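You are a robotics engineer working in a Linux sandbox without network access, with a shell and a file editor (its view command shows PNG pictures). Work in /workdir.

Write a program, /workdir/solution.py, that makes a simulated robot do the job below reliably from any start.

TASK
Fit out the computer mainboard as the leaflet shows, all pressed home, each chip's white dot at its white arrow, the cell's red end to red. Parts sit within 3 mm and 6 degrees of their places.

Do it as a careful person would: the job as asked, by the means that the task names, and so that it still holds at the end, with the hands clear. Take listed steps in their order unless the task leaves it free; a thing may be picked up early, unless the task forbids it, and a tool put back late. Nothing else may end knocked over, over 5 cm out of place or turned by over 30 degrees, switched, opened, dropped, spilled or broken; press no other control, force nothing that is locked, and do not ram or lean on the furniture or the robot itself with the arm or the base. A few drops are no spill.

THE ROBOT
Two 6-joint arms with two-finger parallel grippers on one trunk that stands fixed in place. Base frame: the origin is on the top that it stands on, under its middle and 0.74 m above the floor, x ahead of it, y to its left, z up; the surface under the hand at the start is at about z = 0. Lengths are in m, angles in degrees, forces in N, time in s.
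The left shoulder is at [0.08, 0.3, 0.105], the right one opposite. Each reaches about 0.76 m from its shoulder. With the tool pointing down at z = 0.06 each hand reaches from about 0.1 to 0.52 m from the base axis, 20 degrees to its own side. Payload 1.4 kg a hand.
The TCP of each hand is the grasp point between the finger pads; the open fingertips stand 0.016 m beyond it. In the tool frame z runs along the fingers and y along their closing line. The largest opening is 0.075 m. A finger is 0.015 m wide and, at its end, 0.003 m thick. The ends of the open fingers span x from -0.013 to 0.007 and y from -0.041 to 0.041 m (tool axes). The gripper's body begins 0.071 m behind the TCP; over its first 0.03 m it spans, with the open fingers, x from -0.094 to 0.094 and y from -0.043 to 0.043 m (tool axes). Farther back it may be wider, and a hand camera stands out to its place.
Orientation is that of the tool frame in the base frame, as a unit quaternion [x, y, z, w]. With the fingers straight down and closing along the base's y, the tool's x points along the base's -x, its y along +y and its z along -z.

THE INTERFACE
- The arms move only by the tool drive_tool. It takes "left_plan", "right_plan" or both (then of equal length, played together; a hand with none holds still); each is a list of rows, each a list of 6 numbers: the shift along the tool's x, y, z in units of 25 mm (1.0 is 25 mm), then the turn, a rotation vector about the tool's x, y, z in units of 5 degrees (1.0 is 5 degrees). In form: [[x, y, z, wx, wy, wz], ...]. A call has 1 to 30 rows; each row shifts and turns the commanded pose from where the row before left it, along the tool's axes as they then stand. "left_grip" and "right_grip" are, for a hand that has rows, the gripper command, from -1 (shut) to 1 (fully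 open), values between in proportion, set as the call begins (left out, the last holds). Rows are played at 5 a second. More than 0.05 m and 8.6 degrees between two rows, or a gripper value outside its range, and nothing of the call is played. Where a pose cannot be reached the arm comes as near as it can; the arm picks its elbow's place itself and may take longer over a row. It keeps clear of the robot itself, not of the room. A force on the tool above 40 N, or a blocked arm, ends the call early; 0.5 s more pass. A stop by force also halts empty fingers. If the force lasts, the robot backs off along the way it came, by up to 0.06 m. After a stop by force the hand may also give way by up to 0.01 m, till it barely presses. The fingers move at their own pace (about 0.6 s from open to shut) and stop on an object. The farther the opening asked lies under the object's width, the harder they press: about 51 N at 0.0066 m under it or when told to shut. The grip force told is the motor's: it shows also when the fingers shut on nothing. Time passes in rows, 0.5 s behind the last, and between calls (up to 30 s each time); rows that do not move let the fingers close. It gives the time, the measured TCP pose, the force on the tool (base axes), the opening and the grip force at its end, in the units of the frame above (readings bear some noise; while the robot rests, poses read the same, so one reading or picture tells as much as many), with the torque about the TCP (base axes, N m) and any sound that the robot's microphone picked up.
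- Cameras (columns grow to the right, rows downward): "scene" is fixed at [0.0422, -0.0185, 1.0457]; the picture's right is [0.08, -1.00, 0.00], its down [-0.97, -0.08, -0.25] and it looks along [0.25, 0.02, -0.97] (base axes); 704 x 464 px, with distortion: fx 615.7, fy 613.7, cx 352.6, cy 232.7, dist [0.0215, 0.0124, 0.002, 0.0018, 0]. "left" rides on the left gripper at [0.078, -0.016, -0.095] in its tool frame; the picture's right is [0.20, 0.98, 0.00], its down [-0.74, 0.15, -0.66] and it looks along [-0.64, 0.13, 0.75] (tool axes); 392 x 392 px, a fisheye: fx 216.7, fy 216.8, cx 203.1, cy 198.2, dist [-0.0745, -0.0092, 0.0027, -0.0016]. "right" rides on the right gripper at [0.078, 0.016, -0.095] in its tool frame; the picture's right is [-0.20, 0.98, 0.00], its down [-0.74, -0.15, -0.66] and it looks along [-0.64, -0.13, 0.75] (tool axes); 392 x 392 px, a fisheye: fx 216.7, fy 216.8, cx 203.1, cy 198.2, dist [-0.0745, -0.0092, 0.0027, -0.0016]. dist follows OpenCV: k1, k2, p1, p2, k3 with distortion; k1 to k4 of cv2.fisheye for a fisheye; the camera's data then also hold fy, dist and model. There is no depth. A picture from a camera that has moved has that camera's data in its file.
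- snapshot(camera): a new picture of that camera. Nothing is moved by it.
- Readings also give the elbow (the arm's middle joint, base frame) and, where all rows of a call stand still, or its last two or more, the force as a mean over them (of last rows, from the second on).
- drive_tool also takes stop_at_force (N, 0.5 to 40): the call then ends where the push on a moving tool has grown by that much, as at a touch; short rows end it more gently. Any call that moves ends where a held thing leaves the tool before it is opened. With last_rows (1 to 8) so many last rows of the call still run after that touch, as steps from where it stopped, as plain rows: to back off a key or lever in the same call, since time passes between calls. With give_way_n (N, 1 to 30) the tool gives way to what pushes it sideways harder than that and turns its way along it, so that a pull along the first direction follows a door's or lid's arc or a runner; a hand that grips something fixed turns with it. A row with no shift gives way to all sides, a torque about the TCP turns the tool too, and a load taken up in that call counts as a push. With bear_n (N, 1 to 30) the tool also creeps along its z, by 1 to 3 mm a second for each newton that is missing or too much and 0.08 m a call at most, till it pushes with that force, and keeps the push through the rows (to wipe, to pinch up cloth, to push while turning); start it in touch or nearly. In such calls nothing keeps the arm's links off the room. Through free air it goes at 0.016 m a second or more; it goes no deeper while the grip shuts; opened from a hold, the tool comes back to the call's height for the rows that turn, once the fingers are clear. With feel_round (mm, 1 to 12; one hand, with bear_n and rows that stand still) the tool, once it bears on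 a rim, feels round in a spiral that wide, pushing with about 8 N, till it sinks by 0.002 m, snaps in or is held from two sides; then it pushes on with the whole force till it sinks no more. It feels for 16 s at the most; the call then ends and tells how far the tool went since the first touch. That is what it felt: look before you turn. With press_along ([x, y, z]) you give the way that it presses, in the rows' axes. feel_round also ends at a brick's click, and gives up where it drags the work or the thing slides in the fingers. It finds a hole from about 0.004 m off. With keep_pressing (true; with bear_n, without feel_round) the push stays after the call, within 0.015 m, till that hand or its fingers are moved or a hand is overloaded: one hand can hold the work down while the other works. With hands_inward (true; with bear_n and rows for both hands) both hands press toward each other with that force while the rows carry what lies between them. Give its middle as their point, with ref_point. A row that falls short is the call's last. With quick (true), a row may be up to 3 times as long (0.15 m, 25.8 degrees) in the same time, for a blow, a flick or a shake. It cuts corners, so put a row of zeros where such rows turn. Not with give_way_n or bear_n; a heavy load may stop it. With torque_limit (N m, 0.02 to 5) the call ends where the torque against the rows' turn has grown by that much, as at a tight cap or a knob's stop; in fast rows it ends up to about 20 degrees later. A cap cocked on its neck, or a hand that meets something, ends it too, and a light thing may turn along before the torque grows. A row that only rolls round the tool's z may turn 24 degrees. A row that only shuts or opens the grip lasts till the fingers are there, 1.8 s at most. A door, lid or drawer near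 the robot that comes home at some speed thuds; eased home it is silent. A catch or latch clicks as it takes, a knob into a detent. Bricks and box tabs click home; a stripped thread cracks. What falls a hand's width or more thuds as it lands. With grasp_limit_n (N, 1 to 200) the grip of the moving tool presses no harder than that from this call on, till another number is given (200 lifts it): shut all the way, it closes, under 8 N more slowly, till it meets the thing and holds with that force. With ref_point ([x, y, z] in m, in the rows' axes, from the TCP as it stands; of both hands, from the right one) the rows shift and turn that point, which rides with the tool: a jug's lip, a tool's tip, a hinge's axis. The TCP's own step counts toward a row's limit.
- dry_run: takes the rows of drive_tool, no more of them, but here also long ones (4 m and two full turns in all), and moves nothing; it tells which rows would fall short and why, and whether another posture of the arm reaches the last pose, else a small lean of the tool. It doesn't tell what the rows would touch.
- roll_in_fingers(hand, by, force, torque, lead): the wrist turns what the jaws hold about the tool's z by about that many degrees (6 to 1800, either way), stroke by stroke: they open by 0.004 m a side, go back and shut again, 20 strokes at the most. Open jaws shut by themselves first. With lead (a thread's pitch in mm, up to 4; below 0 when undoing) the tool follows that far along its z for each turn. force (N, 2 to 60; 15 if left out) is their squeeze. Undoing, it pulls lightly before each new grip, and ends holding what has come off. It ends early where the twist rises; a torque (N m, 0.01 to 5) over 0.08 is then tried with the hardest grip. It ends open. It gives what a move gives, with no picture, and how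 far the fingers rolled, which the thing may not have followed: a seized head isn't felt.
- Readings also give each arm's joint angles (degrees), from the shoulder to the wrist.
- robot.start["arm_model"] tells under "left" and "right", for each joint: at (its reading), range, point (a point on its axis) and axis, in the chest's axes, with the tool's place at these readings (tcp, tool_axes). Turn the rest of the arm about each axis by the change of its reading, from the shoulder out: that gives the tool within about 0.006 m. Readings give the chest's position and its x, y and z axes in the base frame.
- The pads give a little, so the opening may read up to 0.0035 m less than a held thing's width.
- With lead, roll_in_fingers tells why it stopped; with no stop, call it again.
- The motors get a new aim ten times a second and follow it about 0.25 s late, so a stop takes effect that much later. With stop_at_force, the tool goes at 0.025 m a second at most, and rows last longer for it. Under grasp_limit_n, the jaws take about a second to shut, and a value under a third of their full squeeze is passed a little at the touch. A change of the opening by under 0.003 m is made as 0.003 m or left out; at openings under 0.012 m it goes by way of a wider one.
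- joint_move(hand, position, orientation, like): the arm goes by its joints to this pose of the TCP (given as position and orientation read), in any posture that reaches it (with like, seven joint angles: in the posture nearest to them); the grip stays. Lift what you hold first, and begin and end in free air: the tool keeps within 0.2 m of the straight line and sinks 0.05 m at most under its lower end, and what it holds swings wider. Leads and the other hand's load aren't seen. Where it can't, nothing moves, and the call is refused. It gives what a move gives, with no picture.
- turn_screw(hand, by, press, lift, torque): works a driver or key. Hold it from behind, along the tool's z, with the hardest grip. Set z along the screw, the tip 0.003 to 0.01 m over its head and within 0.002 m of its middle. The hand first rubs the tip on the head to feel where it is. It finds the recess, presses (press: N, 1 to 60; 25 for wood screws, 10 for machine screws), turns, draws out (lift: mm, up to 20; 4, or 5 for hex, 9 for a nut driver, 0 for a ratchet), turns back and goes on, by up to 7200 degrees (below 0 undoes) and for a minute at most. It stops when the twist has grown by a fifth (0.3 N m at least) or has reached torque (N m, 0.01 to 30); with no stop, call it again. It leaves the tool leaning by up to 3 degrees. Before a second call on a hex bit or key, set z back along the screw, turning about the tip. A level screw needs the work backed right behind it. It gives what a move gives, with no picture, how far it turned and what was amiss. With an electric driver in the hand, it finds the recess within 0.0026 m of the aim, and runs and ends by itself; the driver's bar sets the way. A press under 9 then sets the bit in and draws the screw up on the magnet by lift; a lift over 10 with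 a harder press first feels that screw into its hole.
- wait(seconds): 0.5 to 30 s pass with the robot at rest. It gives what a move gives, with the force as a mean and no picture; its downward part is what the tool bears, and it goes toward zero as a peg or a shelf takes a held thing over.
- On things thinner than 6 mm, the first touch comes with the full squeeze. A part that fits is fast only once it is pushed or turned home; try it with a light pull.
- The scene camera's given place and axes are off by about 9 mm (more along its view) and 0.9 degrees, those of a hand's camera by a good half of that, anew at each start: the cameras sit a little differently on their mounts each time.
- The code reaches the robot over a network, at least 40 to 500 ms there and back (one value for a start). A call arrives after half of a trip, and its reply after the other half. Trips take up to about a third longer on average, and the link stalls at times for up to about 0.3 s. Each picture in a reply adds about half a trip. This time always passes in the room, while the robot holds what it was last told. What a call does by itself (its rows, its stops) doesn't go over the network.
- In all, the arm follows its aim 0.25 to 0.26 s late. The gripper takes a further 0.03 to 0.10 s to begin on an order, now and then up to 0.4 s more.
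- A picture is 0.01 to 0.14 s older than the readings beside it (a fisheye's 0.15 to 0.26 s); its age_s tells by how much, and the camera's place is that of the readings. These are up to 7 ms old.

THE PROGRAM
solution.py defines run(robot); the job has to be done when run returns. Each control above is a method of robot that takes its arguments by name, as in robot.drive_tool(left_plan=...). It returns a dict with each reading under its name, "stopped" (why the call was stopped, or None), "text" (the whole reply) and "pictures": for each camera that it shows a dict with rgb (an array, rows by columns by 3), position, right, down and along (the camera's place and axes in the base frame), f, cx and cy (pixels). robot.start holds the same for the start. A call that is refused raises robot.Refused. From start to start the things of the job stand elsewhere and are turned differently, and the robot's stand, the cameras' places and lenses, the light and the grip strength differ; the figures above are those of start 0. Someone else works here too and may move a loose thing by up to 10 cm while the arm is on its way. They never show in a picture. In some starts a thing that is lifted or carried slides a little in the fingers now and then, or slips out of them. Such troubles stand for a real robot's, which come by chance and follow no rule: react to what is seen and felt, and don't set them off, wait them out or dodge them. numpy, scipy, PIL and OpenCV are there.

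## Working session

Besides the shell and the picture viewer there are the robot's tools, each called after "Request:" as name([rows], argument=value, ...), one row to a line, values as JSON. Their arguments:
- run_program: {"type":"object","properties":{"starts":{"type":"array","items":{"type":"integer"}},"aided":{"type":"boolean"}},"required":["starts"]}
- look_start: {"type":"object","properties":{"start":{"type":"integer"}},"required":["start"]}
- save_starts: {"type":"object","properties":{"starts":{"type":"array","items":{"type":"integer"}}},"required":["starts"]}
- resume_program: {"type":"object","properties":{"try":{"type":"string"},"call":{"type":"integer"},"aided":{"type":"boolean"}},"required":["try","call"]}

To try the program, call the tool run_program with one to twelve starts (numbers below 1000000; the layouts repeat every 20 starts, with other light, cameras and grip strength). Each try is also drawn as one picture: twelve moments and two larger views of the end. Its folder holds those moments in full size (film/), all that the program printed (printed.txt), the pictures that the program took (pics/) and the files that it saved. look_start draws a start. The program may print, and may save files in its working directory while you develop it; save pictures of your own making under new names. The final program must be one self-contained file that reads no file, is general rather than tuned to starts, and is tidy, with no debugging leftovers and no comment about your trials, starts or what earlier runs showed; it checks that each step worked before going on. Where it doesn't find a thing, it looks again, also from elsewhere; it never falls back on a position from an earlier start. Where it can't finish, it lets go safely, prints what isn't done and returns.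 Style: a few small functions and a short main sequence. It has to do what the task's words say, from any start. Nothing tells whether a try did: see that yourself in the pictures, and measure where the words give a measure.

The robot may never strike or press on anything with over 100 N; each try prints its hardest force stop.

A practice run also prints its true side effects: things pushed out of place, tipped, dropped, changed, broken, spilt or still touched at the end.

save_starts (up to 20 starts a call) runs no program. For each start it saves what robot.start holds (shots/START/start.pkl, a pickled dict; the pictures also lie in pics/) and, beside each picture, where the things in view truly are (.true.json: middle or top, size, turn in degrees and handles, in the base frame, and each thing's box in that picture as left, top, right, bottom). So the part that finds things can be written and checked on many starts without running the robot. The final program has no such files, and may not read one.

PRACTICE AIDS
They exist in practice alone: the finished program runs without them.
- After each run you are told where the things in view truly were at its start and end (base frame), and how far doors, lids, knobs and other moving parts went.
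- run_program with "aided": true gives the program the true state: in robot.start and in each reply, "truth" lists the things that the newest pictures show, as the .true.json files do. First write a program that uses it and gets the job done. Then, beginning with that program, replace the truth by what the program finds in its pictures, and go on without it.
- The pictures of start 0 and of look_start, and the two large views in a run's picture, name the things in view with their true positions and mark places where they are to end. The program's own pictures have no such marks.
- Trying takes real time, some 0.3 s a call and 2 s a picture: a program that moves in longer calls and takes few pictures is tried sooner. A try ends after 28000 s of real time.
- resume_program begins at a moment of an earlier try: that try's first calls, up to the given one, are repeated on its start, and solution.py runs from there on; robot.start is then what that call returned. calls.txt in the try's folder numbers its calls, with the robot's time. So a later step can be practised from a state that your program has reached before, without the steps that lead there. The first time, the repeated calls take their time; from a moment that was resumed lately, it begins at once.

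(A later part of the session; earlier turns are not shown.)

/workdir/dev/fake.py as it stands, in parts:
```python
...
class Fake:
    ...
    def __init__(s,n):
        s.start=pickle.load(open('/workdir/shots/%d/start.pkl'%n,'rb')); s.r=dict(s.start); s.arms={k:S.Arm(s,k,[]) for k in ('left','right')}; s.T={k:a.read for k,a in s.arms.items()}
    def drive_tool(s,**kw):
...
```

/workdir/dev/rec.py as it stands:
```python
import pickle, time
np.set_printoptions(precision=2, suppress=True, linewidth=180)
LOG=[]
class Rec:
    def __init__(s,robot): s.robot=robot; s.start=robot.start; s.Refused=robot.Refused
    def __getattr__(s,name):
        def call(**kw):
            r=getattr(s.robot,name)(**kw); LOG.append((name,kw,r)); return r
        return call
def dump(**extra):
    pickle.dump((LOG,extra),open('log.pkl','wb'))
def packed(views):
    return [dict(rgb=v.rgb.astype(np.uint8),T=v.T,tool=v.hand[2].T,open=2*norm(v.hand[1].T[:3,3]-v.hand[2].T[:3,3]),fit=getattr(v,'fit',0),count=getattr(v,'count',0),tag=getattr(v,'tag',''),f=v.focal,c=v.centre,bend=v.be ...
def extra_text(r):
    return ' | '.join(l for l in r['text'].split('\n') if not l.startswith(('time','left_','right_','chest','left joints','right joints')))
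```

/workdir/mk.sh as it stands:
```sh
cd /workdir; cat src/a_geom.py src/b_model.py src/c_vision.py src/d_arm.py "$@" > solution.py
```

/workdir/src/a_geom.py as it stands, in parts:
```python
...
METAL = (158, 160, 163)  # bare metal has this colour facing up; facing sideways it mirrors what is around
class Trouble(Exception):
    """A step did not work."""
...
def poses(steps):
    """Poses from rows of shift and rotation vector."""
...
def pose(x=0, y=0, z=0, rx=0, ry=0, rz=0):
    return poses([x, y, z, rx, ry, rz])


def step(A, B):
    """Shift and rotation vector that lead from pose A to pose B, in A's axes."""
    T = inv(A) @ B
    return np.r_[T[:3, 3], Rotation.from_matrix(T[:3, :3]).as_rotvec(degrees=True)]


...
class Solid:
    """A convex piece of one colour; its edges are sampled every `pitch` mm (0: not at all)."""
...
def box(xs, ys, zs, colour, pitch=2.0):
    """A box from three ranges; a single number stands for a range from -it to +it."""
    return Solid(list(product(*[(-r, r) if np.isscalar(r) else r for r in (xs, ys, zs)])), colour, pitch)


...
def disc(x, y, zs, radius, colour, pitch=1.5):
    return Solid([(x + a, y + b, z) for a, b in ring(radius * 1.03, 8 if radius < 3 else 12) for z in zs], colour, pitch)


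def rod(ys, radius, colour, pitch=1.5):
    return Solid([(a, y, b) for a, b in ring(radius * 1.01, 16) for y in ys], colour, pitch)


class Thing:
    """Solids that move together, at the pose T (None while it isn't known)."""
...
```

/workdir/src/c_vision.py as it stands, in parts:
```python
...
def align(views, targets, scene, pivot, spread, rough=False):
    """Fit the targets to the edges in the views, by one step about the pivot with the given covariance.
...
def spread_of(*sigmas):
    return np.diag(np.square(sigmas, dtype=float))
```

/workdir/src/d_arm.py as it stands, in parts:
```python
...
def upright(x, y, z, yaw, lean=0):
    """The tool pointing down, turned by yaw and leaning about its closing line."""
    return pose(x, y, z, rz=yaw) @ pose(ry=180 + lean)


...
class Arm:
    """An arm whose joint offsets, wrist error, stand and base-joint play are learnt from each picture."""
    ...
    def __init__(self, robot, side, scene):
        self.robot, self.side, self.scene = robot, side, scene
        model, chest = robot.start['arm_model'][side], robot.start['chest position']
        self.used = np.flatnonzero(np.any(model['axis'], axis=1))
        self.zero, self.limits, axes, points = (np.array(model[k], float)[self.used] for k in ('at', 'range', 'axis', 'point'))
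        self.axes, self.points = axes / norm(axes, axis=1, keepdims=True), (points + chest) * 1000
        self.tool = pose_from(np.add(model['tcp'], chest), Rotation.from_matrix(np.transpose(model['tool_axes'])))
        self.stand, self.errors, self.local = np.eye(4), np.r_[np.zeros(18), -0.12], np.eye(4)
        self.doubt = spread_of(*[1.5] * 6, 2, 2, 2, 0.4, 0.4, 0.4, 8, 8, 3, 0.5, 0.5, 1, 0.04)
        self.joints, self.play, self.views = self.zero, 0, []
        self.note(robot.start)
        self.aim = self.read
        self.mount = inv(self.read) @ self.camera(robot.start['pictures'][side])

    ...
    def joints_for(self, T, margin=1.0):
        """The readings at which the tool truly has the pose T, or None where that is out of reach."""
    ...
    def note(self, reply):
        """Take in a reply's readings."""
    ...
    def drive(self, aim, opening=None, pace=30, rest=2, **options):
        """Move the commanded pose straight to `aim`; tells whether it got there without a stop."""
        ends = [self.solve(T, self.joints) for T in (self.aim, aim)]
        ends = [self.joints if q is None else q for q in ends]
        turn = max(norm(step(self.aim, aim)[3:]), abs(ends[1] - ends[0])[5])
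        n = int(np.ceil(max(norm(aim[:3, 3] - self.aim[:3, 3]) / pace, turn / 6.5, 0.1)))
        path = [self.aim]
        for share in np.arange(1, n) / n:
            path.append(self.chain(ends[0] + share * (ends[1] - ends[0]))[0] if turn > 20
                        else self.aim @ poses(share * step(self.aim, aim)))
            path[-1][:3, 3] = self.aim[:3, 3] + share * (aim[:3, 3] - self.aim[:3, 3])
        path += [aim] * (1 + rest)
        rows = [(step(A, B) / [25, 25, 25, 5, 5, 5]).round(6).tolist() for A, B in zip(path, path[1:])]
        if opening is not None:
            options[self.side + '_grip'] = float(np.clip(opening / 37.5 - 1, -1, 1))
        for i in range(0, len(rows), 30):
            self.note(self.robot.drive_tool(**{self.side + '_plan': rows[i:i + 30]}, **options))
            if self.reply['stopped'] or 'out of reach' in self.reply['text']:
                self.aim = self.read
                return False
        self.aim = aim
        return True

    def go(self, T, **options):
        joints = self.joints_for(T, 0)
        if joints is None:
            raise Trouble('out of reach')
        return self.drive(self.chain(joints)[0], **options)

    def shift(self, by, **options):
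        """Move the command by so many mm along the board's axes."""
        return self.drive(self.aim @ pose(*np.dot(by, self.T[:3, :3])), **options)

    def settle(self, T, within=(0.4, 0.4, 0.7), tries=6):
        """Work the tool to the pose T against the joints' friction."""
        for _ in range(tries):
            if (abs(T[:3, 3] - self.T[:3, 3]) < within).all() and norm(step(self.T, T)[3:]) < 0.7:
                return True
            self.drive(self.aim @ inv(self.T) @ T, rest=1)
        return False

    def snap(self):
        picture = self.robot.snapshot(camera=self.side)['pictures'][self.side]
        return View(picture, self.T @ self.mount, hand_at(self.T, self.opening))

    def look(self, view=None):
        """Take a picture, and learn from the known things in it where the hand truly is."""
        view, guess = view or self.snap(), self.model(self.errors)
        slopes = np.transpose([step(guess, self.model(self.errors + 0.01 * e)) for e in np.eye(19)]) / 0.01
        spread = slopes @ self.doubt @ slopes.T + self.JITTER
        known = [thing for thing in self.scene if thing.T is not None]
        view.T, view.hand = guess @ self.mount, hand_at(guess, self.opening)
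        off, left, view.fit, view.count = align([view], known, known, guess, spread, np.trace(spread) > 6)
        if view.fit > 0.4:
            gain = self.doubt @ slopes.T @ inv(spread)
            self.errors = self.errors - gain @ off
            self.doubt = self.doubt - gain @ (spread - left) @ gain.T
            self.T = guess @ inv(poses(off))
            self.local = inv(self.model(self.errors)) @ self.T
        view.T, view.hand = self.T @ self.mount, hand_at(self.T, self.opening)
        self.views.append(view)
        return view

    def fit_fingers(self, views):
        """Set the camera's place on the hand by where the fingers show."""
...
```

View /workdir/tmp/a.png

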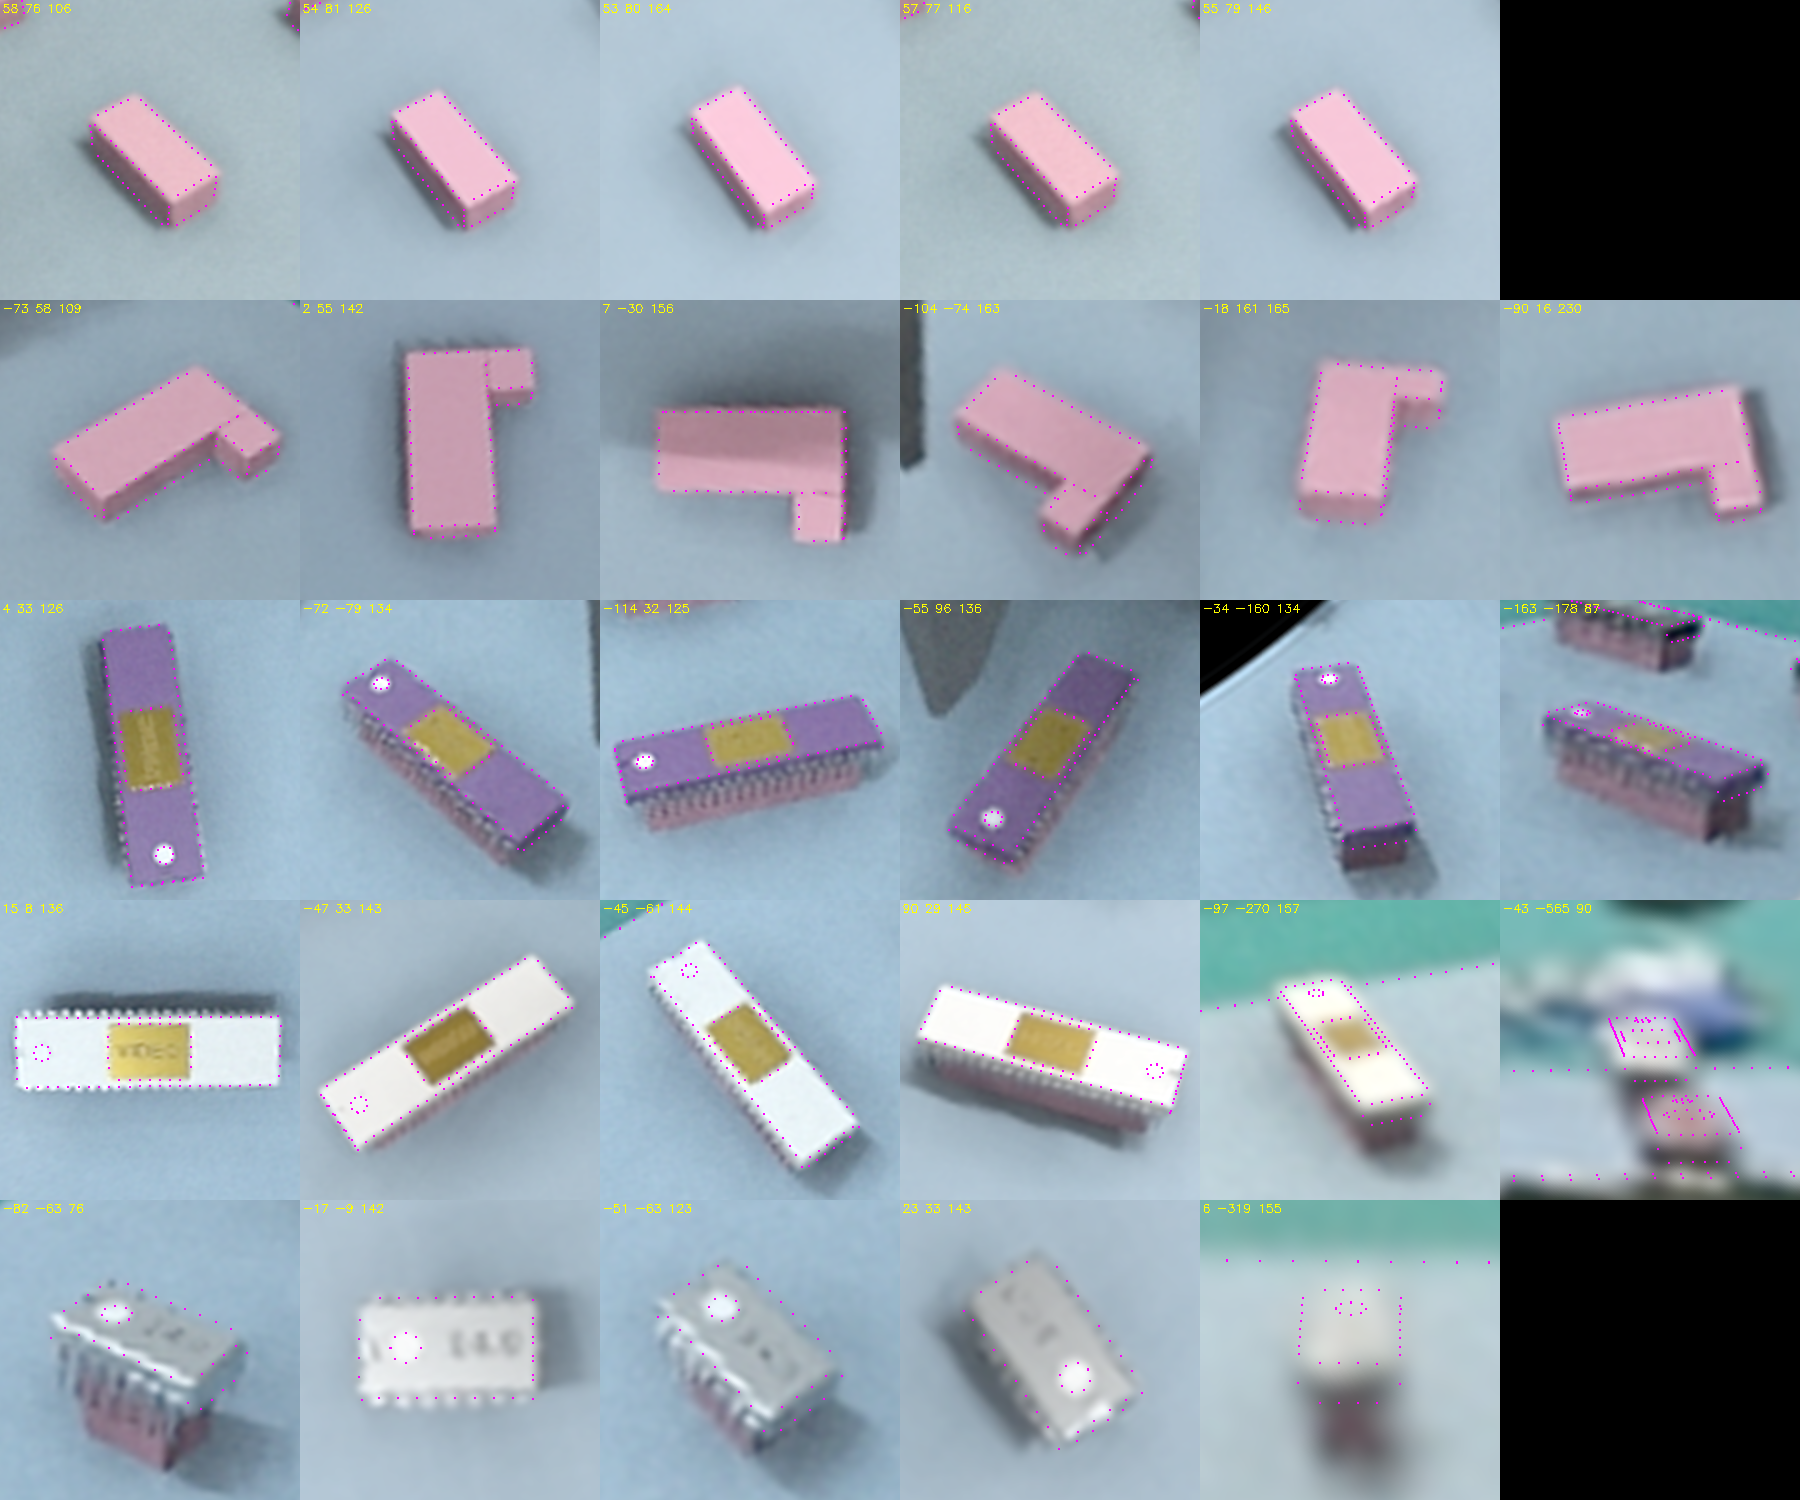

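```bash
cd /workdir; cat > src/b_model.py <<'EOF'
# ---------------------------------------------------------------- what the things look like

GREEN, BLACK, WHITE, CREAM, RED = (40, 105, 60), (42, 42, 45), (215, 215, 215), (175, 170, 150), (175, 48, 42)
MAT, TABLE, WOOD, PINK, HAND = (120, 148, 175), (25, 110, 100), (170, 135, 85), (200, 130, 160), (60, 62, 62)
PURPLE, GREY, GOLD, BLUE, VAGUE = (105, 65, 135), (105, 105, 112), (175, 145, 55), (50, 80, 175), (np.nan,) * 3
MAT_TOP, BOARD_TOP = 14.0, 27.6

# name: socket's x and y, half length, half width, colour, mark in the middle
CHIPS = {'processor': (48, 108, 25.9, 6.8, PURPLE, GOLD), 'video chip': (48, 30, 25.9, 6.8, WHITE, GOLD),
         'clock crystal': (48, -30, 9.2, 5.1, METAL, None), 'system chip': (0, 116, 18.3, 6.8, GREY, RED),
         'letters chip': (0, 56, 18.3, 6.8, GREY, BLUE), 'sound chip': (0, -4, 18.3, 6.8, BLACK, None),
         'right port chip': (-48, 30, 25.9, 6.8, BLACK, None), 'left port chip': (-48, 108, 25.9, 6.8, BLACK, None)}
MEMORY_SLOTS = (0, -22, -44, -66)


def around(middle, half):
    return middle - half, middle + half


def cradle(x, y, foot, inner, outer, half, floor, top, colour):
    """A U-shaped rest across y."""
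    return [box(around(x, inner), around(y, half), (foot, floor), colour)] + [
        box((x + s * inner, x + s * outer), around(y, half), (foot, top), colour) for s in (-1, 1)]


def board_shape():
    z = BOARD_TOP
    solids = [box(85.5, 153.6, (15, z - 1.7), CREAM, 0), box(84.5, 153, (z - 1.6, z), GREEN, 0),
              box((40.9, 67.5), (-140.5, -98.1), (z, z + 5), BLACK)]
    for x, y, length, width, _, _ in CHIPS.values():
        solids.append(box(around(x, width + 3.7), around(y, length + 1.7), (z, z + 4.2), BLACK, 2.5))
        solids.append(Solid([(x + a, y + length + b, h) for a, b in ((0, 2.9), (5.6, 7.5), (-5.6, 7.5))
                             for h in (z, z + 0.02)], WHITE))
    solids += [box(around(x, 3.7), around(-95, 47.8), (z, z + 6), WHITE, 3) for x in MEMORY_SLOTS]
    for s in (-1, 1):
        solids += [box((s * 85.5, s * 88.7), 156.9, (MAT_TOP, z + 6.3), CREAM, 4),
                   box(88.7, (s * 153.6, s * 156.9), (MAT_TOP, z + 6.3), CREAM, 4),
                   box(around(-50, 6), around(-23 + s * 12.5, 2.9), (z, z + 6.9), METAL),
                   box(around(52.1, 7.1), around(-68.1 + s * 14.5, 1.2), (z, z + 12.5), BLACK if s > 0 else RED)]
        solids += cradle(52.1, -68.1 + s * 8, z, 7.4, 10, 2.6, z + 3.3, z + 8.5, BLACK)
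    return solids


def bench_shape():
    """The table and the mat with its fixed blocks, racks and rests."""
    z = MAT_TOP
    solids = [box(900, 900, (-9, 0), TABLE, 0), box(149.1, 369.6, (z - 0.05, z), MAT, 4),
              box(149.09, 369.59, (0, z - 0.05), WOOD, 4),
              box((53.2, 66.7), (-336.4, -305), (z, 21.1), PINK), box((45.2, 53.2), (-336.4, -329.2), (z, 21.1), PINK)]
    for s in (-1, 1):
        solids += [box((s * 89.5, s * 100.5), 17.9, (z, 25.3), WOOD, 3), box(17.9, (s * 157.5, s * 168.5), (z, 25.3), WOOD, 3)]
        solids += cradle(114.7, -235.5 + s * 9.3, z, 7.3, 9.5, 2, 19.7, 26.2, WOOD)
        solids += cradle(118.3, -320.9 + s * 12.6, z, 3.3, 6.2, 2.6, 23.8, 25.8, WOOD)
        solids += [box((x + k, x + 5.2 * k), around(-255.7 + s * 28.4, 5.8), (z, 18.7), WOOD)
                   for x in (-1, -40.1, -79.2, -118.2) for k in (-1, 1)]
    for y, lengths in ((232.3, (21.6, 14, 21.6, 14)), (320.3, (4.8, 21.6, 14, 21.6))):
        solids += [box(around(x, 6.2 if length > 5 else 4.5), around(y, length), (z, 24.2), PINK)
                   for x, length in zip((-110, -40, 30, 100), lengths)]
    return solids


def chip_shape(length, width, colour, mark):
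    """Origin in the middle of the top, the dot toward +y."""
    solids = [box(width, length, (-4.5, 0), colour, 1.5), disc(0, length - 4.9, (0, 0.03), 1.7, WHITE, 1)]
    solids += [box((s * (width - 0.3), s * (width + 1.1)), length - 0.8, (-8, -2), VAGUE, 0) for s in (-1, 1)]
    if mark:
        solids.append(box(5.5, 8.1, (0, 0.05), mark, 1) if mark == GOLD else disc(0, 0, (0, 0.05), 4.3, mark, 1))
    return solids


def memory_shape():
    """Origin in the middle of the top edge, the chips toward -x."""
    return [box(0.6, 44.7, (-21, 0), GREEN)] + [box((-3.1, -0.6), around(y, 9), (-12.3, -2.2), BLACK) for y in (-27, 0, 27)]


def cell_shape():
    return [rod((-5.6, 12), 7.3, BLUE), rod((-12, -5.6), 7.3, RED)]


def fuse_shape():
    return [rod((-10, 10), 2.7, WHITE)] + [rod((s * 10, s * 16), 3.1, METAL) for s in (-1, 1)]


def finger_shape(side):
    """A finger in the tool's axes, with its pad at y = 0."""
    def section(z, back, front, thick):
        return [(x, side * y, z) for x in (back, front) for y in (0.2, 0.2 + thick)]
    tip, knee, root = section(16, -6, 6.7, 2.8), section(-14, -28.5, 8.4, 6.7), section(-45, -49, 9.2, 18.7)
    return [Solid(tip + knee, HAND, 1), Solid(knee + root, HAND, 0), Solid(root + section(-62, -90, 10, 28), HAND, 0)]


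FINGERS = {side: finger_shape(side) for side in (-1, 1)}
PALM = [box((-94, 14), 52, (-100, -62), HAND, 0)]


def hand_at(T, opening):
    return [Thing(FINGERS[side], T @ pose(y=side * opening / 2)) for side in (-1, 1)] + [Thing(PALM, T)]


EOF
python - <<'EOF'
s=open('/workdir/src/d_arm.py').read()
s=s.replace('''            if self.reply['stopped'] or 'out of reach' in self.reply['text']:''','''            if self.reply['stopped'] or 'out of reach' in self.reply['text'] or 'bear_n' in options:''')
s=s.replace('''            raise Trouble('out of reach')
''','''            raise Trouble('out of reach')
        if norm(self.aim[:3, 3] - self.read[:3, 3]) > 8 and norm(self.force) < 5:
            self.aim = self.read
''')
s=s.replace("        self.joints, self.play, self.views = self.zero, 0, []","        self.joints, self.play, self.views, self.load = self.zero, 0, [], []")
s=s.replace("        view.T, view.hand = guess @ self.mount, hand_at(guess, self.opening)\n","        self.put(view, guess)\n")
s=s.replace("        view.T, view.hand = self.T @ self.mount, hand_at(self.T, self.opening)\n","        self.put(view, self.T)\n")
s=s.replace('''    def look(self''','''    def put(self, view, T):
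        view.T = T @ self.mount
        view.hand = hand_at(T, self.opening) + [Thing(part.solids, T @ held) for part, held in self.load]

    def look(self''')
open('/workdir/src/d_arm.py','w').write(s)
EOF
cat > dev/ex5.py <<'EOF'
REST={'processor':(30,232,0),'video chip':(-40,320,0),'clock crystal':(-110,320,0),'system chip':(-40,232,0),'letters chip':(30,320,0),'sound chip':(100,232,0),'right port chip':(100,320,0),'left port chip':(-110,232,180)}
def run(robot):
    robot=Rec(robot); P={}
    def part(n,solids,T,home,grip,width,high):
        t=Thing(solids,T); t.home,t.grip,t.width,t.high=home,grip,width,high; P[n]=t
    for n,c in CHIPS.items(): part(n,chip_shape(*c[2:]),pose(REST[n][0],REST[n][1]+.3,28.8,rz=REST[n][2]),pose(c[0],c[1],37),(0,0,-3.6),16,4)
    for i in range(4): part('memory%d'%i,memory_shape(),pose(-1-39.08*i,-255.7,14,ry=-3.57)@pose(z=21),pose(-22*i,-95,50),(-1.25,0,-10),4,5)
    part('cell',cell_shape(),pose(114.7,-235.5,26.9),pose(52.1,-68.1,38.2),(0,0,-2),15,12)
    part('fuse',fuse_shape(),pose(118.3,-320.9,27.3),pose(-50,-23,35),(0,0,-3),6,7)
    scene=[Thing(board_shape(),pose()),Thing(bench_shape(),pose())]+list(P.values())
    known=lambda:[t for t in scene if t.T is not None]
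    L,R=Arm(robot,'left',scene),Arm(robot,'right',scene)
    tr={t['name']:np.array(t['centre'])*1000 for t in robot.start['truth']}
    kit=tr['processor chip']-[30,232,24] if 'processor chip' in tr else tr['computer mainboard']*[1,1,0]
    for A in (L,R): A.stand=pose(*-kit); A.note(robot.start)
    def say(A,tag,rel=''):
        print('%-8s n=%d t=%.0f'%(tag,len(LOG),A.reply['time']),rel if len(rel) else A.T[:3,3],'a-r',(A.aim-A.read)[:3,3],'F',A.force,'o %.1f'%A.opening,extra_text(A.reply))
    def look(A,tag=''):
        T=A.T; v=A.look(); v.tag=tag; print('  look',tag,step(T,A.T),'%.2f %d'%(v.fit,v.count)); return v
    def inhand(A,v,c,held):
        hand,v.hand=v.hand,v.hand[:3]; c.T=A.T@held
        off,_,fit,n=align([v],[c],known(),c.T,spread_of(.6,.7,.4,1,.3,.6)); c.T=None; v.hand=hand
        print('  in hand',off,'%.2f %d'%(fit,n)); return held@poses(off)
    def seat(v,c,tag):
        c.T=c.home; off,_,fit,n=align([v],[c],known(),c.T,spread_of(1,.3,2,2,2,2),True); print('  SEAT',tag,off,'%.2f %d'%(fit,n)); c.T=c.home@poses(off)
    def do(A,name,dx,dy,how):
        c=P[name]; yaw=-90 if A is L else 90; print('=====',name,dx,dy,how)
        for lean in (0,-8,-16,-24,-32):
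            G=pose(*c.grip)@upright(0,0,0,yaw,lean)@pose(z=-16.4)
            T0=pose(*c.T[:3,3])@G
            if all(A.joints_for(T,3) is not None for T in (T0,c.home@G,pose(z=35)@c.home@G)): break
        else: print('far'); return
        print('lean',lean)
        A.go(pose(z=45)@T0,opening=c.width+12); look(A)
        A.go(pose(z=14)@T0); v=look(A,'pre')
        off,_,fit,n=align([v],[c],known(),c.T,spread_of(1,1,.05,.05,.05,1)); print('  part',off,'%.2f %d'%(fit,n))
        A.settle(pose(z=4)@T0,(1,1,2),3); A.settle(T0,(.7,.7,.5)); A.drive(A.aim,opening=0,rest=4); say(A,'grip',step(T0,A.T)[:3])
        held=inv(A.T)@pose(*c.T[:3,3]); held[1,3]=inv(G)[1,3]; c.T=None; A.load=[(c,held)]
        A.shift((0,0,32)); v=look(A,'lifted'); inhand(A,v,c,held); say(A,'lifted')
        home=pose(dx,dy)@c.home
        A.go(pose(z=30)@home@inv(held)); A.go(pose(z=c.high+8)@home@inv(held)); v=look(A,'high'); inhand(A,v,c,held)
        A.settle(pose(z=c.high+3)@home@inv(held),(1,1,1.5),3); v=look(A,'over'); held=inhand(A,v,c,held)
        A.settle(pose(z=c.high+1.5)@home@inv(held),(.3,.4,1.5),8); rel=lambda:step(c.home,A.T@held); say(A,'over',rel())
        if how=='feel':
            A.drive(A.aim,rest=2,bear_n=25,feel_round=3,press_along=(-A.T[2,:3]).tolist()); say(A,'feel',rel())
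            A.drive(A.aim,rest=3); say(A,'rest',rel())
        elif how=='bear':
            A.drive(A.aim,rest=20,bear_n=25,press_along=(-A.T[2,:3]).tolist()); say(A,'bear',rel())
            A.drive(A.aim,rest=3); say(A,'rest',rel())
        else:
            A.shift((0,0,-c.high-5),pace=2); say(A,'down',rel())
            for k in (2,-4,6,-8,4): A.shift((k,0,0),pace=2); say(A,'wiggle',rel())
            for k in range(6):
                A.shift((0,0,-8),pace=3); say(A,'push',rel())
                if A.reply['stopped'] or 'heard' in A.reply['text'] or A.force[2]>30: break
            A.drive(A.read@pose(z=1),pace=8); say(A,'ease',rel())
        v=look(A,'in'); inhand(A,v,c,held); A.load=[]
        A.drive(A.aim,opening=c.width+9,rest=3); A.shift((0,0,25)); seat(look(A,'after'),c,'after'); say(A,'after')
        A.shift((0,0,15))
    try:
        for A,s in ((L,1),(R,-1)):
            A.go(upright(-10,s*230,100,0) if s>0 else upright(40,-230,100,0)); A.fit_fingers([A.snap()])
            for a in ((-20,s*110,110,0),(-40,s*90,90,-90*s),(-20,s*260,110,0)):
                A.go(upright(*a),opening=75); look(A)
        for a in (('system chip',0,0,'feel'),('processor',1.3,0,'feel'),('letters chip',0,0,'bear'),('video chip',-1.3,0,'own'),('right port chip',0,2,'feel'),('sound chip',0,0,'own'),('clock crystal',0,0,'feel')): do(L,*a)
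        L.go(upright(-20,280,130,0),opening=75)
        for nm in ('modulator can','heat sink'):
            if nm in tr:
                c=tr[nm]-kit
                for yaw,lean,dz in ((0,0,0),(45,0,0),(90,0,0),(-45,0,0),(-90,0,0),(-60,-25,-5),(0,-25,-5),(60,-25,-5),(120,-25,-5),(135,0,0)):
                    T=pose(c[0],c[1],62+dz)@upright(0,0,0,yaw,lean)@pose(-25)
                    if R.joints_for(T,5) is not None and R.go(T): look(R,nm)
                R.go(upright(-20,-260,110,0))
        for a in (('memory0',0,0,'feel'),('memory1',0,0,'own'),('memory2',1.2,0,'feel'),('memory3',0,0,'bear'),('fuse',0,0,'feel'),('cell',0,0,'feel')): do(R,*a)
        R.go(upright(-20,-280,130,0),opening=75)
    finally:
        dump(left=packed(L.views),right=packed(R.views))
EOF
sh mk.sh dev/rec.py dev/ex5.py; sed -i "s/^        s.start=pickle.load(open('\/workdir\/shots\/%d\/start.pkl'%n,'rb'));/        import json; s.start=pickle.load(open('\/workdir\/shots\/%d\/start.pkl'%n,'rb')); s.start['truth']=sum([json.load(open('\/workdir\/shots\/%d\/pics\/000_%s.true.json'%(n,c)))['things'] for c in ('scene','left','right')],[]);/" dev/fake.py; for n in 3 7; do python dev/fake.py $n 2>&1 | grep -i 'fake\|error\|far\|lean\|Trace\|line' | tr '\n' ' '; done
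```

```text
lean 0 lean 0 lean 0 lean 0 lean 0 lean 0 lean -8 lean 0 lean 0 lean 0 lean 0 lean 0 lean -8 lean 0 lean 0 lean 0 lean 0 lean 0 lean 0 lean -8 FAKE: row out of reach [ 524.94 -277.45   62.  ] [  7.3   57.09  34.34  88.58  90.   -57.08] FAKE: row out of reach [ 524.94 -279.3    62.  ] [  6.74  59.64  29.43  90.93  90.   -51.19] FAKE: row out of reach [ 524.94 -281.16   62.  ] [  6.15  63.03  22.81  94.17  90.   -45.35] FAKE: row out of reach [ 524.94 -283.01   62.  ] None FAKE: row out of reach [ 524.94 -284.87   62.  ] None FAKE: row out of reach [ 524.94 -286.72   62.  ] None FAKE: row out of reach [ 524.94 -288.58   62.  ] None FAKE: row out of reach [ 524.95 -290.43   62.  ] None FAKE: row out of reach [ 524.95 -292.29   62.  ] None FAKE: row out of reach [ 524.95 -294.14   62.  ] None FAKE: row out of reach [ 524.95 -296.     62.  ] None FAKE: row out of reach [ 524.95 -297.86   62.  ] None FAKE: row out of reach [ 524.95 -299.71   62.  ] None FAKE: row out of reach [ 524.95 -301.57   62.  ] None FAKE: row out of reach [ 524.95 -303.42   62.  ] None FAKE: row out of reach [ 524.95 -305.28   62.  ] None FAKE: row out of reach [ 524.95 -307.13   62.  ] None FAKE: row out of reach [ 524.95 -308.99   62.  ] None FAKE: row out of reach [ 524.95 -310.84   62.  ] [ -5.28  72.71   2.92 104.37  90.    46.22] FAKE: row out of reach [ 524.95 -312.7    62.  ] [ -5.87  75.5   -3.11 107.61  90.    52.07] FAKE: row out of reach [ 524.95 -314.55   62.  ] [ -6.41  77.64  -7.83 110.19  90.    57.95] FAKE: row out of reach [ 524.95 -316.41   62.  ] [ -6.91  79.46 -11.92 112.47  90.    63.89] FAKE: row out of reach [ 524.95 -318.26   62.  ] [ -7.36  81.07 -15.62 114.56  90.    69.88] FAKE: row out of reach [ 524.95 -320.12   62.  ] [ -7.76  82.52 -19.02 116.5   90.    75.92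] FAKE: row out of reach [ 524.95 -321.97   62.  ] [ -8.1   83.85 -22.18 118.34  90.    82.02] FAKE: row out of reach [ 524.95 -321.97   62.  ] [ -8.1   83.85 -22.18 118.34  90.    82.02] FAKE: row out of reach [ 524.95 -321.97   62.  ] [ -8.1   83.85 -22.18 118.34  90.    82.02] FAKE: row out of reach [ 526.84 -321.08   62.93] [ -6.59  83.85 -23.27 117.31  93.62  78.12] FAKE: row out of reach [ 528.73 -320.19   63.86] [ -5.06  84.15 -24.82 116.46  97.25  74.25] FAKE: row out of reach [ 530.62 -319.3    64.78] [ -3.5   84.72 -26.77 115.73 100.87  70.39] FAKE: row out of reach [ 532.51 -318.4    65.71] [ -1.94  85.53 -29.03 115.08 104.5   66.55] FAKE: row out of reach [ 534.4  -317.51   66.64] [ -0.37  86.56 -31.54 114.47 108.13  62.71] FAKE: row out of reach [ 536.29 -316.62   67.57] [  1.19  87.76 -34.23 113.85 111.76  58.87] FAKE: row out of reach [ 536.29 -316.62   67.57] [  1.19  87.76 -34.23 113.85 111.76  58.87] FAKE: row out of reach [ 536.29 -316.62   67.57] [  1.19  87.76 -34.23 113.85 111.76  58.87] FAKE: row out of reach [ 537.43 -314.46   67.57] [  0.96  87.81 -34.42 112.7  109.56  52.85] FAKE: row out of reach [ 538.57 -312.29   67.57] [  0.78  87.94 -34.76 111.64 107.37  46.89] FAKE: row out of reach [ 539.7  -310.13   67.57] [  0.65  88.15 -35.26 110.69 105.19  40.98] FAKE: row out of reach [ 540.84 -307.96   67.56] [  0.55  88.44 -35.93 109.84 103.01  35.1 ] FAKE: row out of reach [ 541.97 -305.8    67.56] [  0.5   88.82 -36.79 109.09 100.85  29.27] FAKE: row out of reach [ 543.11 -303.64   67.56] [  0.48  89.29 -37.84 108.45  98.7   23.47] FAKE: row out of reach [ 544.24 -301.47   67.56] [  0.48  89.84 -39.08 107.92  96.56  17.68] FAKE: row out of reach [ 545.38 -299.31   67.56] [  0.5   90.48 -40.51 107.49  94.43  11.92] FAKE: row out of reach [ 546.51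 -297.14   67.56] [  0.54  91.21 -42.13 107.16  92.31   6.17] FAKE: row out of reach [ 547.65 -294.98   67.56] [  0.59  92.02 -43.93 106.92  90.2    0.43] FAKE: row out of reach [ 547.65 -294.98   67.56] [  0.59  92.02 -43.93 106.92  90.2    0.43] FAKE: row out of reach [ 547.65 -294.98   67.56] [  0.59  92.02 -43.93 106.92  90.2    0.43] FAKE: row out of reach [ 546.52 -293.22   67.56] [  0.59  91.22 -42.15 107.14  88.06  -5.31] FAKE: row out of reach [ 545.39 -291.46   67.56] [  0.58  90.5  -40.55 107.44  85.92 -11.05] FAKE: row out of reach [ 544.27 -289.7    67.56] [  0.56  89.87 -39.14 107.85  83.78 -16.8 ] FAKE: row out of reach [ 543.14 -287.94   67.56] [  0.51  89.33 -37.92 108.36  81.62 -22.57] FAKE: row out of reach [ 542.01 -286.18   67.56] [  0.44  88.88 -36.9  108.97  79.45 -28.36] FAKE: row out of reach [ 540.89 -284.42   67.56] [  0.33  88.51 -36.08 109.7   77.26 -34.18] FAKE: row out of reach [ 539.76 -282.66   67.57] [  0.19  88.23 -35.44 110.54  75.07 -40.04] FAKE: row out of reach [ 538.63 -280.9    67.57] [  0.01  88.04 -34.98 111.48  72.87 -45.94] FAKE: row out of reach [ 537.5  -279.14   67.57] [ -0.21  87.92 -34.68 112.52  70.66 -51.89] FAKE: row out of reach [ 536.38 -277.38   67.57] [ -0.49  87.9  -34.53 113.66  68.44 -57.89] FAKE: row out of reach [ 536.38 -277.38   67.57] [ -0.49  87.9  -34.53 113.66  68.44 -57.89] FAKE: row out of reach [ 536.38 -277.38   67.57] [ -0.49  87.9  -34.53 113.66  68.44 -57.89] FAKE: row out of reach [ 518.81 -273.49   71.42] [  0.37  88.19 -37.2  117.29  70.36 -51.81] FAKE: row out of reach [ 501.24 -269.6    75.28] [  1.24  88.51 -39.91 120.91  72.29 -45.71] FAKE: row out of reach [ 483.68 -265.71   79.14] [  2.14  88.86 -42.66 124.53  74.23 -39.59] FAKE: row out of reach [ 466.11 -261.82   83.  ] [  3.06  89.21 -45.46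 128.17  76.18 -33.44] FAKE: row out of reach [ 448.54 -257.93   86.85] [  4.02  89.56 -48.3  131.84  78.14 -27.24] FAKE: row out of reach [ 430.97 -254.04   90.71] [  5.03  89.88 -51.17 135.54  80.11 -21.01] FAKE: row out of reach [ 413.41 -250.15   94.57] [  6.09  90.16 -54.05 139.3   82.09 -14.71] FAKE: row out of reach [ 395.84 -246.26   98.43] [  7.23  90.38 -56.93 143.1   84.07  -8.35] FAKE: row out of reach [ 378.27 -242.37  102.28] [  8.45  90.5  -59.78 146.97  86.05  -1.89] FAKE: row out of reach [ 360.7  -238.48  106.14] [  9.78  90.52 -62.58 150.9   88.03   4.67] FAKE: row out of reach [ 343.14 -234.59  110.  ] [ 11.25  90.42 -65.31 154.89  90.    11.37] FAKE: row out of reach [ 343.14 -234.59  110.  ] [ 11.25  90.42 -65.31 154.89  90.    11.37] FAKE: row out of reach [ 343.14 -234.59  110.  ] [ 11.25  90.42 -65.31 154.89  90.    11.37] lean 0 FAKE: row out of reach [ 344.29 -234.2   108.31] [ 12.12  90.7  -65.13 154.44  90.     5.79] FAKE: row out of reach [ 345.45 -233.8   106.62] [ 12.98  90.99 -65.08 154.09  90.     0.2 ] FAKE: row out of reach [ 346.6  -233.41  104.93] [ 13.84  91.31 -65.16 153.86  90.    -5.38] FAKE: row out of reach [ 347.75 -233.02  103.25] [ 14.68  91.65 -65.38 153.73  90.   -10.98] FAKE: row out of reach [ 348.91 -232.62  101.56] [ 15.51  92.02 -65.72 153.71  90.   -16.6 ] FAKE: row out of reach [ 350.06 -232.23   99.87] [ 16.31  92.4  -66.18 153.79  90.   -22.25] FAKE: row out of reach [ 351.22 -231.83   98.18] [ 17.08  92.8  -66.77 153.97  90.   -27.93] FAKE: row out of reach [ 352.37 -231.44   96.49] [ 17.8   93.23 -67.48 154.25  90.   -33.64] FAKE: row out of reach [ 353.52 -231.04   94.8 ] [ 18.49  93.67 -68.29 154.63  90.   -39.41] FAKE: row out of reach [ 354.68 -230.65   93.11] [ 19.12  94.12 -69.2  155.08  90.   -45.22] FAKE: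 row out of reach [ 355.83 -230.26   91.42] [ 19.68  94.58 -70.19 155.61  90.   -51.1 ] FAKE: row out of reach [ 356.99 -229.86   89.74] [ 20.19  95.06 -71.26 156.22  90.   -57.04] FAKE: row out of reach [ 358.14 -229.47   88.05] [ 20.62  95.53 -72.4  156.87  90.   -63.06] FAKE: row out of reach [ 359.29 -229.07   86.36] [ 20.96  96.   -73.58 157.58  90.   -69.16] FAKE: row out of reach [ 359.29 -229.07   86.36] [ 20.96  96.   -73.58 157.58  90.   -69.16] FAKE: row out of reach [ 359.29 -229.07   86.36] [ 20.96  96.   -73.58 157.58  90.   -69.16] FAKE: row out of reach [ 359.29 -229.07   70.86] [ 20.96  99.33 -76.44 157.11  90.   -69.16] FAKE: row out of reach [ 359.29 -229.07   55.36] [ 20.96 102.65 -79.09 156.44  90.   -69.16] FAKE: row out of reach [ 359.29 -229.07   55.36] [ 20.96 102.65 -79.09 156.44  90.   -69.16] FAKE: row out of reach [ 359.29 -229.07   55.36] [ 20.96 102.65 -79.09 156.44  90.   -69.16] FAKE: row out of reach [ 359.3  -229.07   45.36] [ 20.96 104.79 -80.69 155.9   90.   -69.16] FAKE: row out of reach [ 359.3  -229.07   45.36] [ 20.96 104.79 -80.69 155.9   90.   -69.16] FAKE: row out of reach [ 359.29 -229.07   41.36] [ 20.96 105.65 -81.3  155.66  90.   -69.16] FAKE: row out of reach [ 359.29 -229.07   41.36] [ 20.96 105.65 -81.3  155.66  90.   -69.16] FAKE: row out of reach [ 359.29 -229.07   41.36] [ 20.96 105.65 -81.3  155.66  90.   -69.16] FAKE: row out of reach [ 359.29 -229.07   41.36] [ 20.96 105.65 -81.3  155.66  90.   -69.16] FAKE: row out of reach [ 359.29 -229.07   41.36] [ 20.96 105.65 -81.3  155.66  90.   -69.16] FAKE: row out of reach [ 359.29 -229.07   41.36] [ 20.96 105.65 -81.3  155.66  90.   -69.16] FAKE: row out of reach [ 359.29 -229.07   41.36] [ 20.96 105.65 -81.3  155.66  90.   -69.16] FAKE: row out of reach [ 359.29 -229.07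   57.36] [ 20.96 102.22 -78.76 156.54  90.   -69.16] FAKE: row out of reach [ 359.29 -229.07   73.36] [ 20.96  98.79 -75.99 157.2   90.   -69.16] FAKE: row out of reach [ 359.29 -229.07   73.36] [ 20.96  98.79 -75.99 157.2   90.   -69.16] FAKE: row out of reach [ 359.29 -229.07   73.36] [ 20.96  98.79 -75.99 157.2   90.   -69.16] FAKE: row out of reach [ 359.62 -202.29   75.53] [ 25.27  97.91 -72.75 154.84  90.   -64.85] FAKE: row out of reach [ 359.95 -175.5    77.71] [ 29.29  96.84 -68.9  152.06  90.   -60.84] FAKE: row out of reach [ 360.28 -148.72   79.88] [ 33.    95.54 -64.4  148.87  90.   -57.12] FAKE: row out of reach [ 360.61 -121.94   82.05] [ 36.42  93.93 -59.21 145.28  90.   -53.7 ] FAKE: row out of reach [360.94 -95.15  84.23] [ 39.56  91.96 -53.22 141.27  90.   -50.56] FAKE: row out of reach [361.27 -68.37  86.4 ] [ 42.43  89.51 -46.26 136.75  90.   -47.69] FAKE: row out of reach [361.27 -68.37  86.4 ] [ 42.43  89.51 -46.26 136.75  90.   -47.69] FAKE: row out of reach [361.27 -68.37  86.4 ] [ 42.43  89.51 -46.26 136.75  90.   -47.69] FAKE: row out of reach [361.27 -68.37  69.4 ] [ 42.43  93.16 -49.8  136.64  90.   -47.69] FAKE: row out of reach [361.27 -68.37  69.4 ] [ 42.43  93.16 -49.8  136.64  90.   -47.69] FAKE: row out of reach [361.27 -68.37  69.4 ] [ 42.43  93.16 -49.8  136.64  90.   -47.69] FAKE: row out of reach [361.27 -68.37  64.4 ] [ 42.43  94.21 -50.76 136.56  90.   -47.69] FAKE: row out of reach [361.27 -68.37  64.4 ] [ 42.43  94.21 -50.76 136.56  90.   -47.69] FAKE: row out of reach [361.27 -68.37  62.9 ] [ 42.43  94.52 -51.05 136.54  90.   -47.69] FAKE: row out of reach [361.27 -68.37  62.9 ] [ 42.43  94.52 -51.05 136.54  90.   -47.69] FAKE: row out of reach [361.27 -68.37  62.9 ] [ 42.43  94.52 -51.05 136.54  90.   -47.69] FAKE: row out of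 reach [361.27 -68.37  62.9 ] [ 42.43  94.52 -51.05 136.54  90.   -47.69] FAKE: row out of reach [361.27 -68.37  62.9 ] [ 42.43  94.52 -51.05 136.54  90.   -47.69] FAKE: row out of reach [361.27 -68.37  62.9 ] [ 42.43  94.52 -51.05 136.54  90.   -47.69] FAKE: row out of reach [361.27 -68.37  62.9 ] [ 42.43  94.52 -51.05 136.54  90.   -47.69] FAKE: row out of reach [361.27 -68.37  62.9 ] [ 42.43  94.52 -51.05 136.54  90.   -47.69] FAKE: row out of reach [361.27 -68.37  62.9 ] [ 42.43  94.52 -51.05 136.54  90.   -47.69] FAKE: row out of reach [361.27 -68.37  62.9 ] [ 42.43  94.52 -51.05 136.54  90.   -47.69] FAKE: row out of reach [361.27 -68.37  62.9 ] [ 42.43  94.52 -51.05 136.54  90.   -47.69] FAKE: row out of reach [361.27 -68.37  62.9 ] [ 42.43  94.52 -51.05 136.54  90.   -47.69] FAKE: row out of reach [361.27 -68.37  62.9 ] [ 42.43  94.52 -51.05 136.54  90.   -47.69] FAKE: row out of reach [361.27 -68.37  87.9 ] [ 42.43  89.19 -45.92 136.74  90.   -47.69] FAKE: row out of reach [361.27 -68.37  87.9 ] [ 42.43  89.19 -45.92 136.74  90.   -47.69] FAKE: row out of reach [361.27 -68.37  87.9 ] [ 42.43  89.19 -45.92 136.74  90.   -47.69] FAKE: row out of reach [361.27 -68.37 102.9 ] [ 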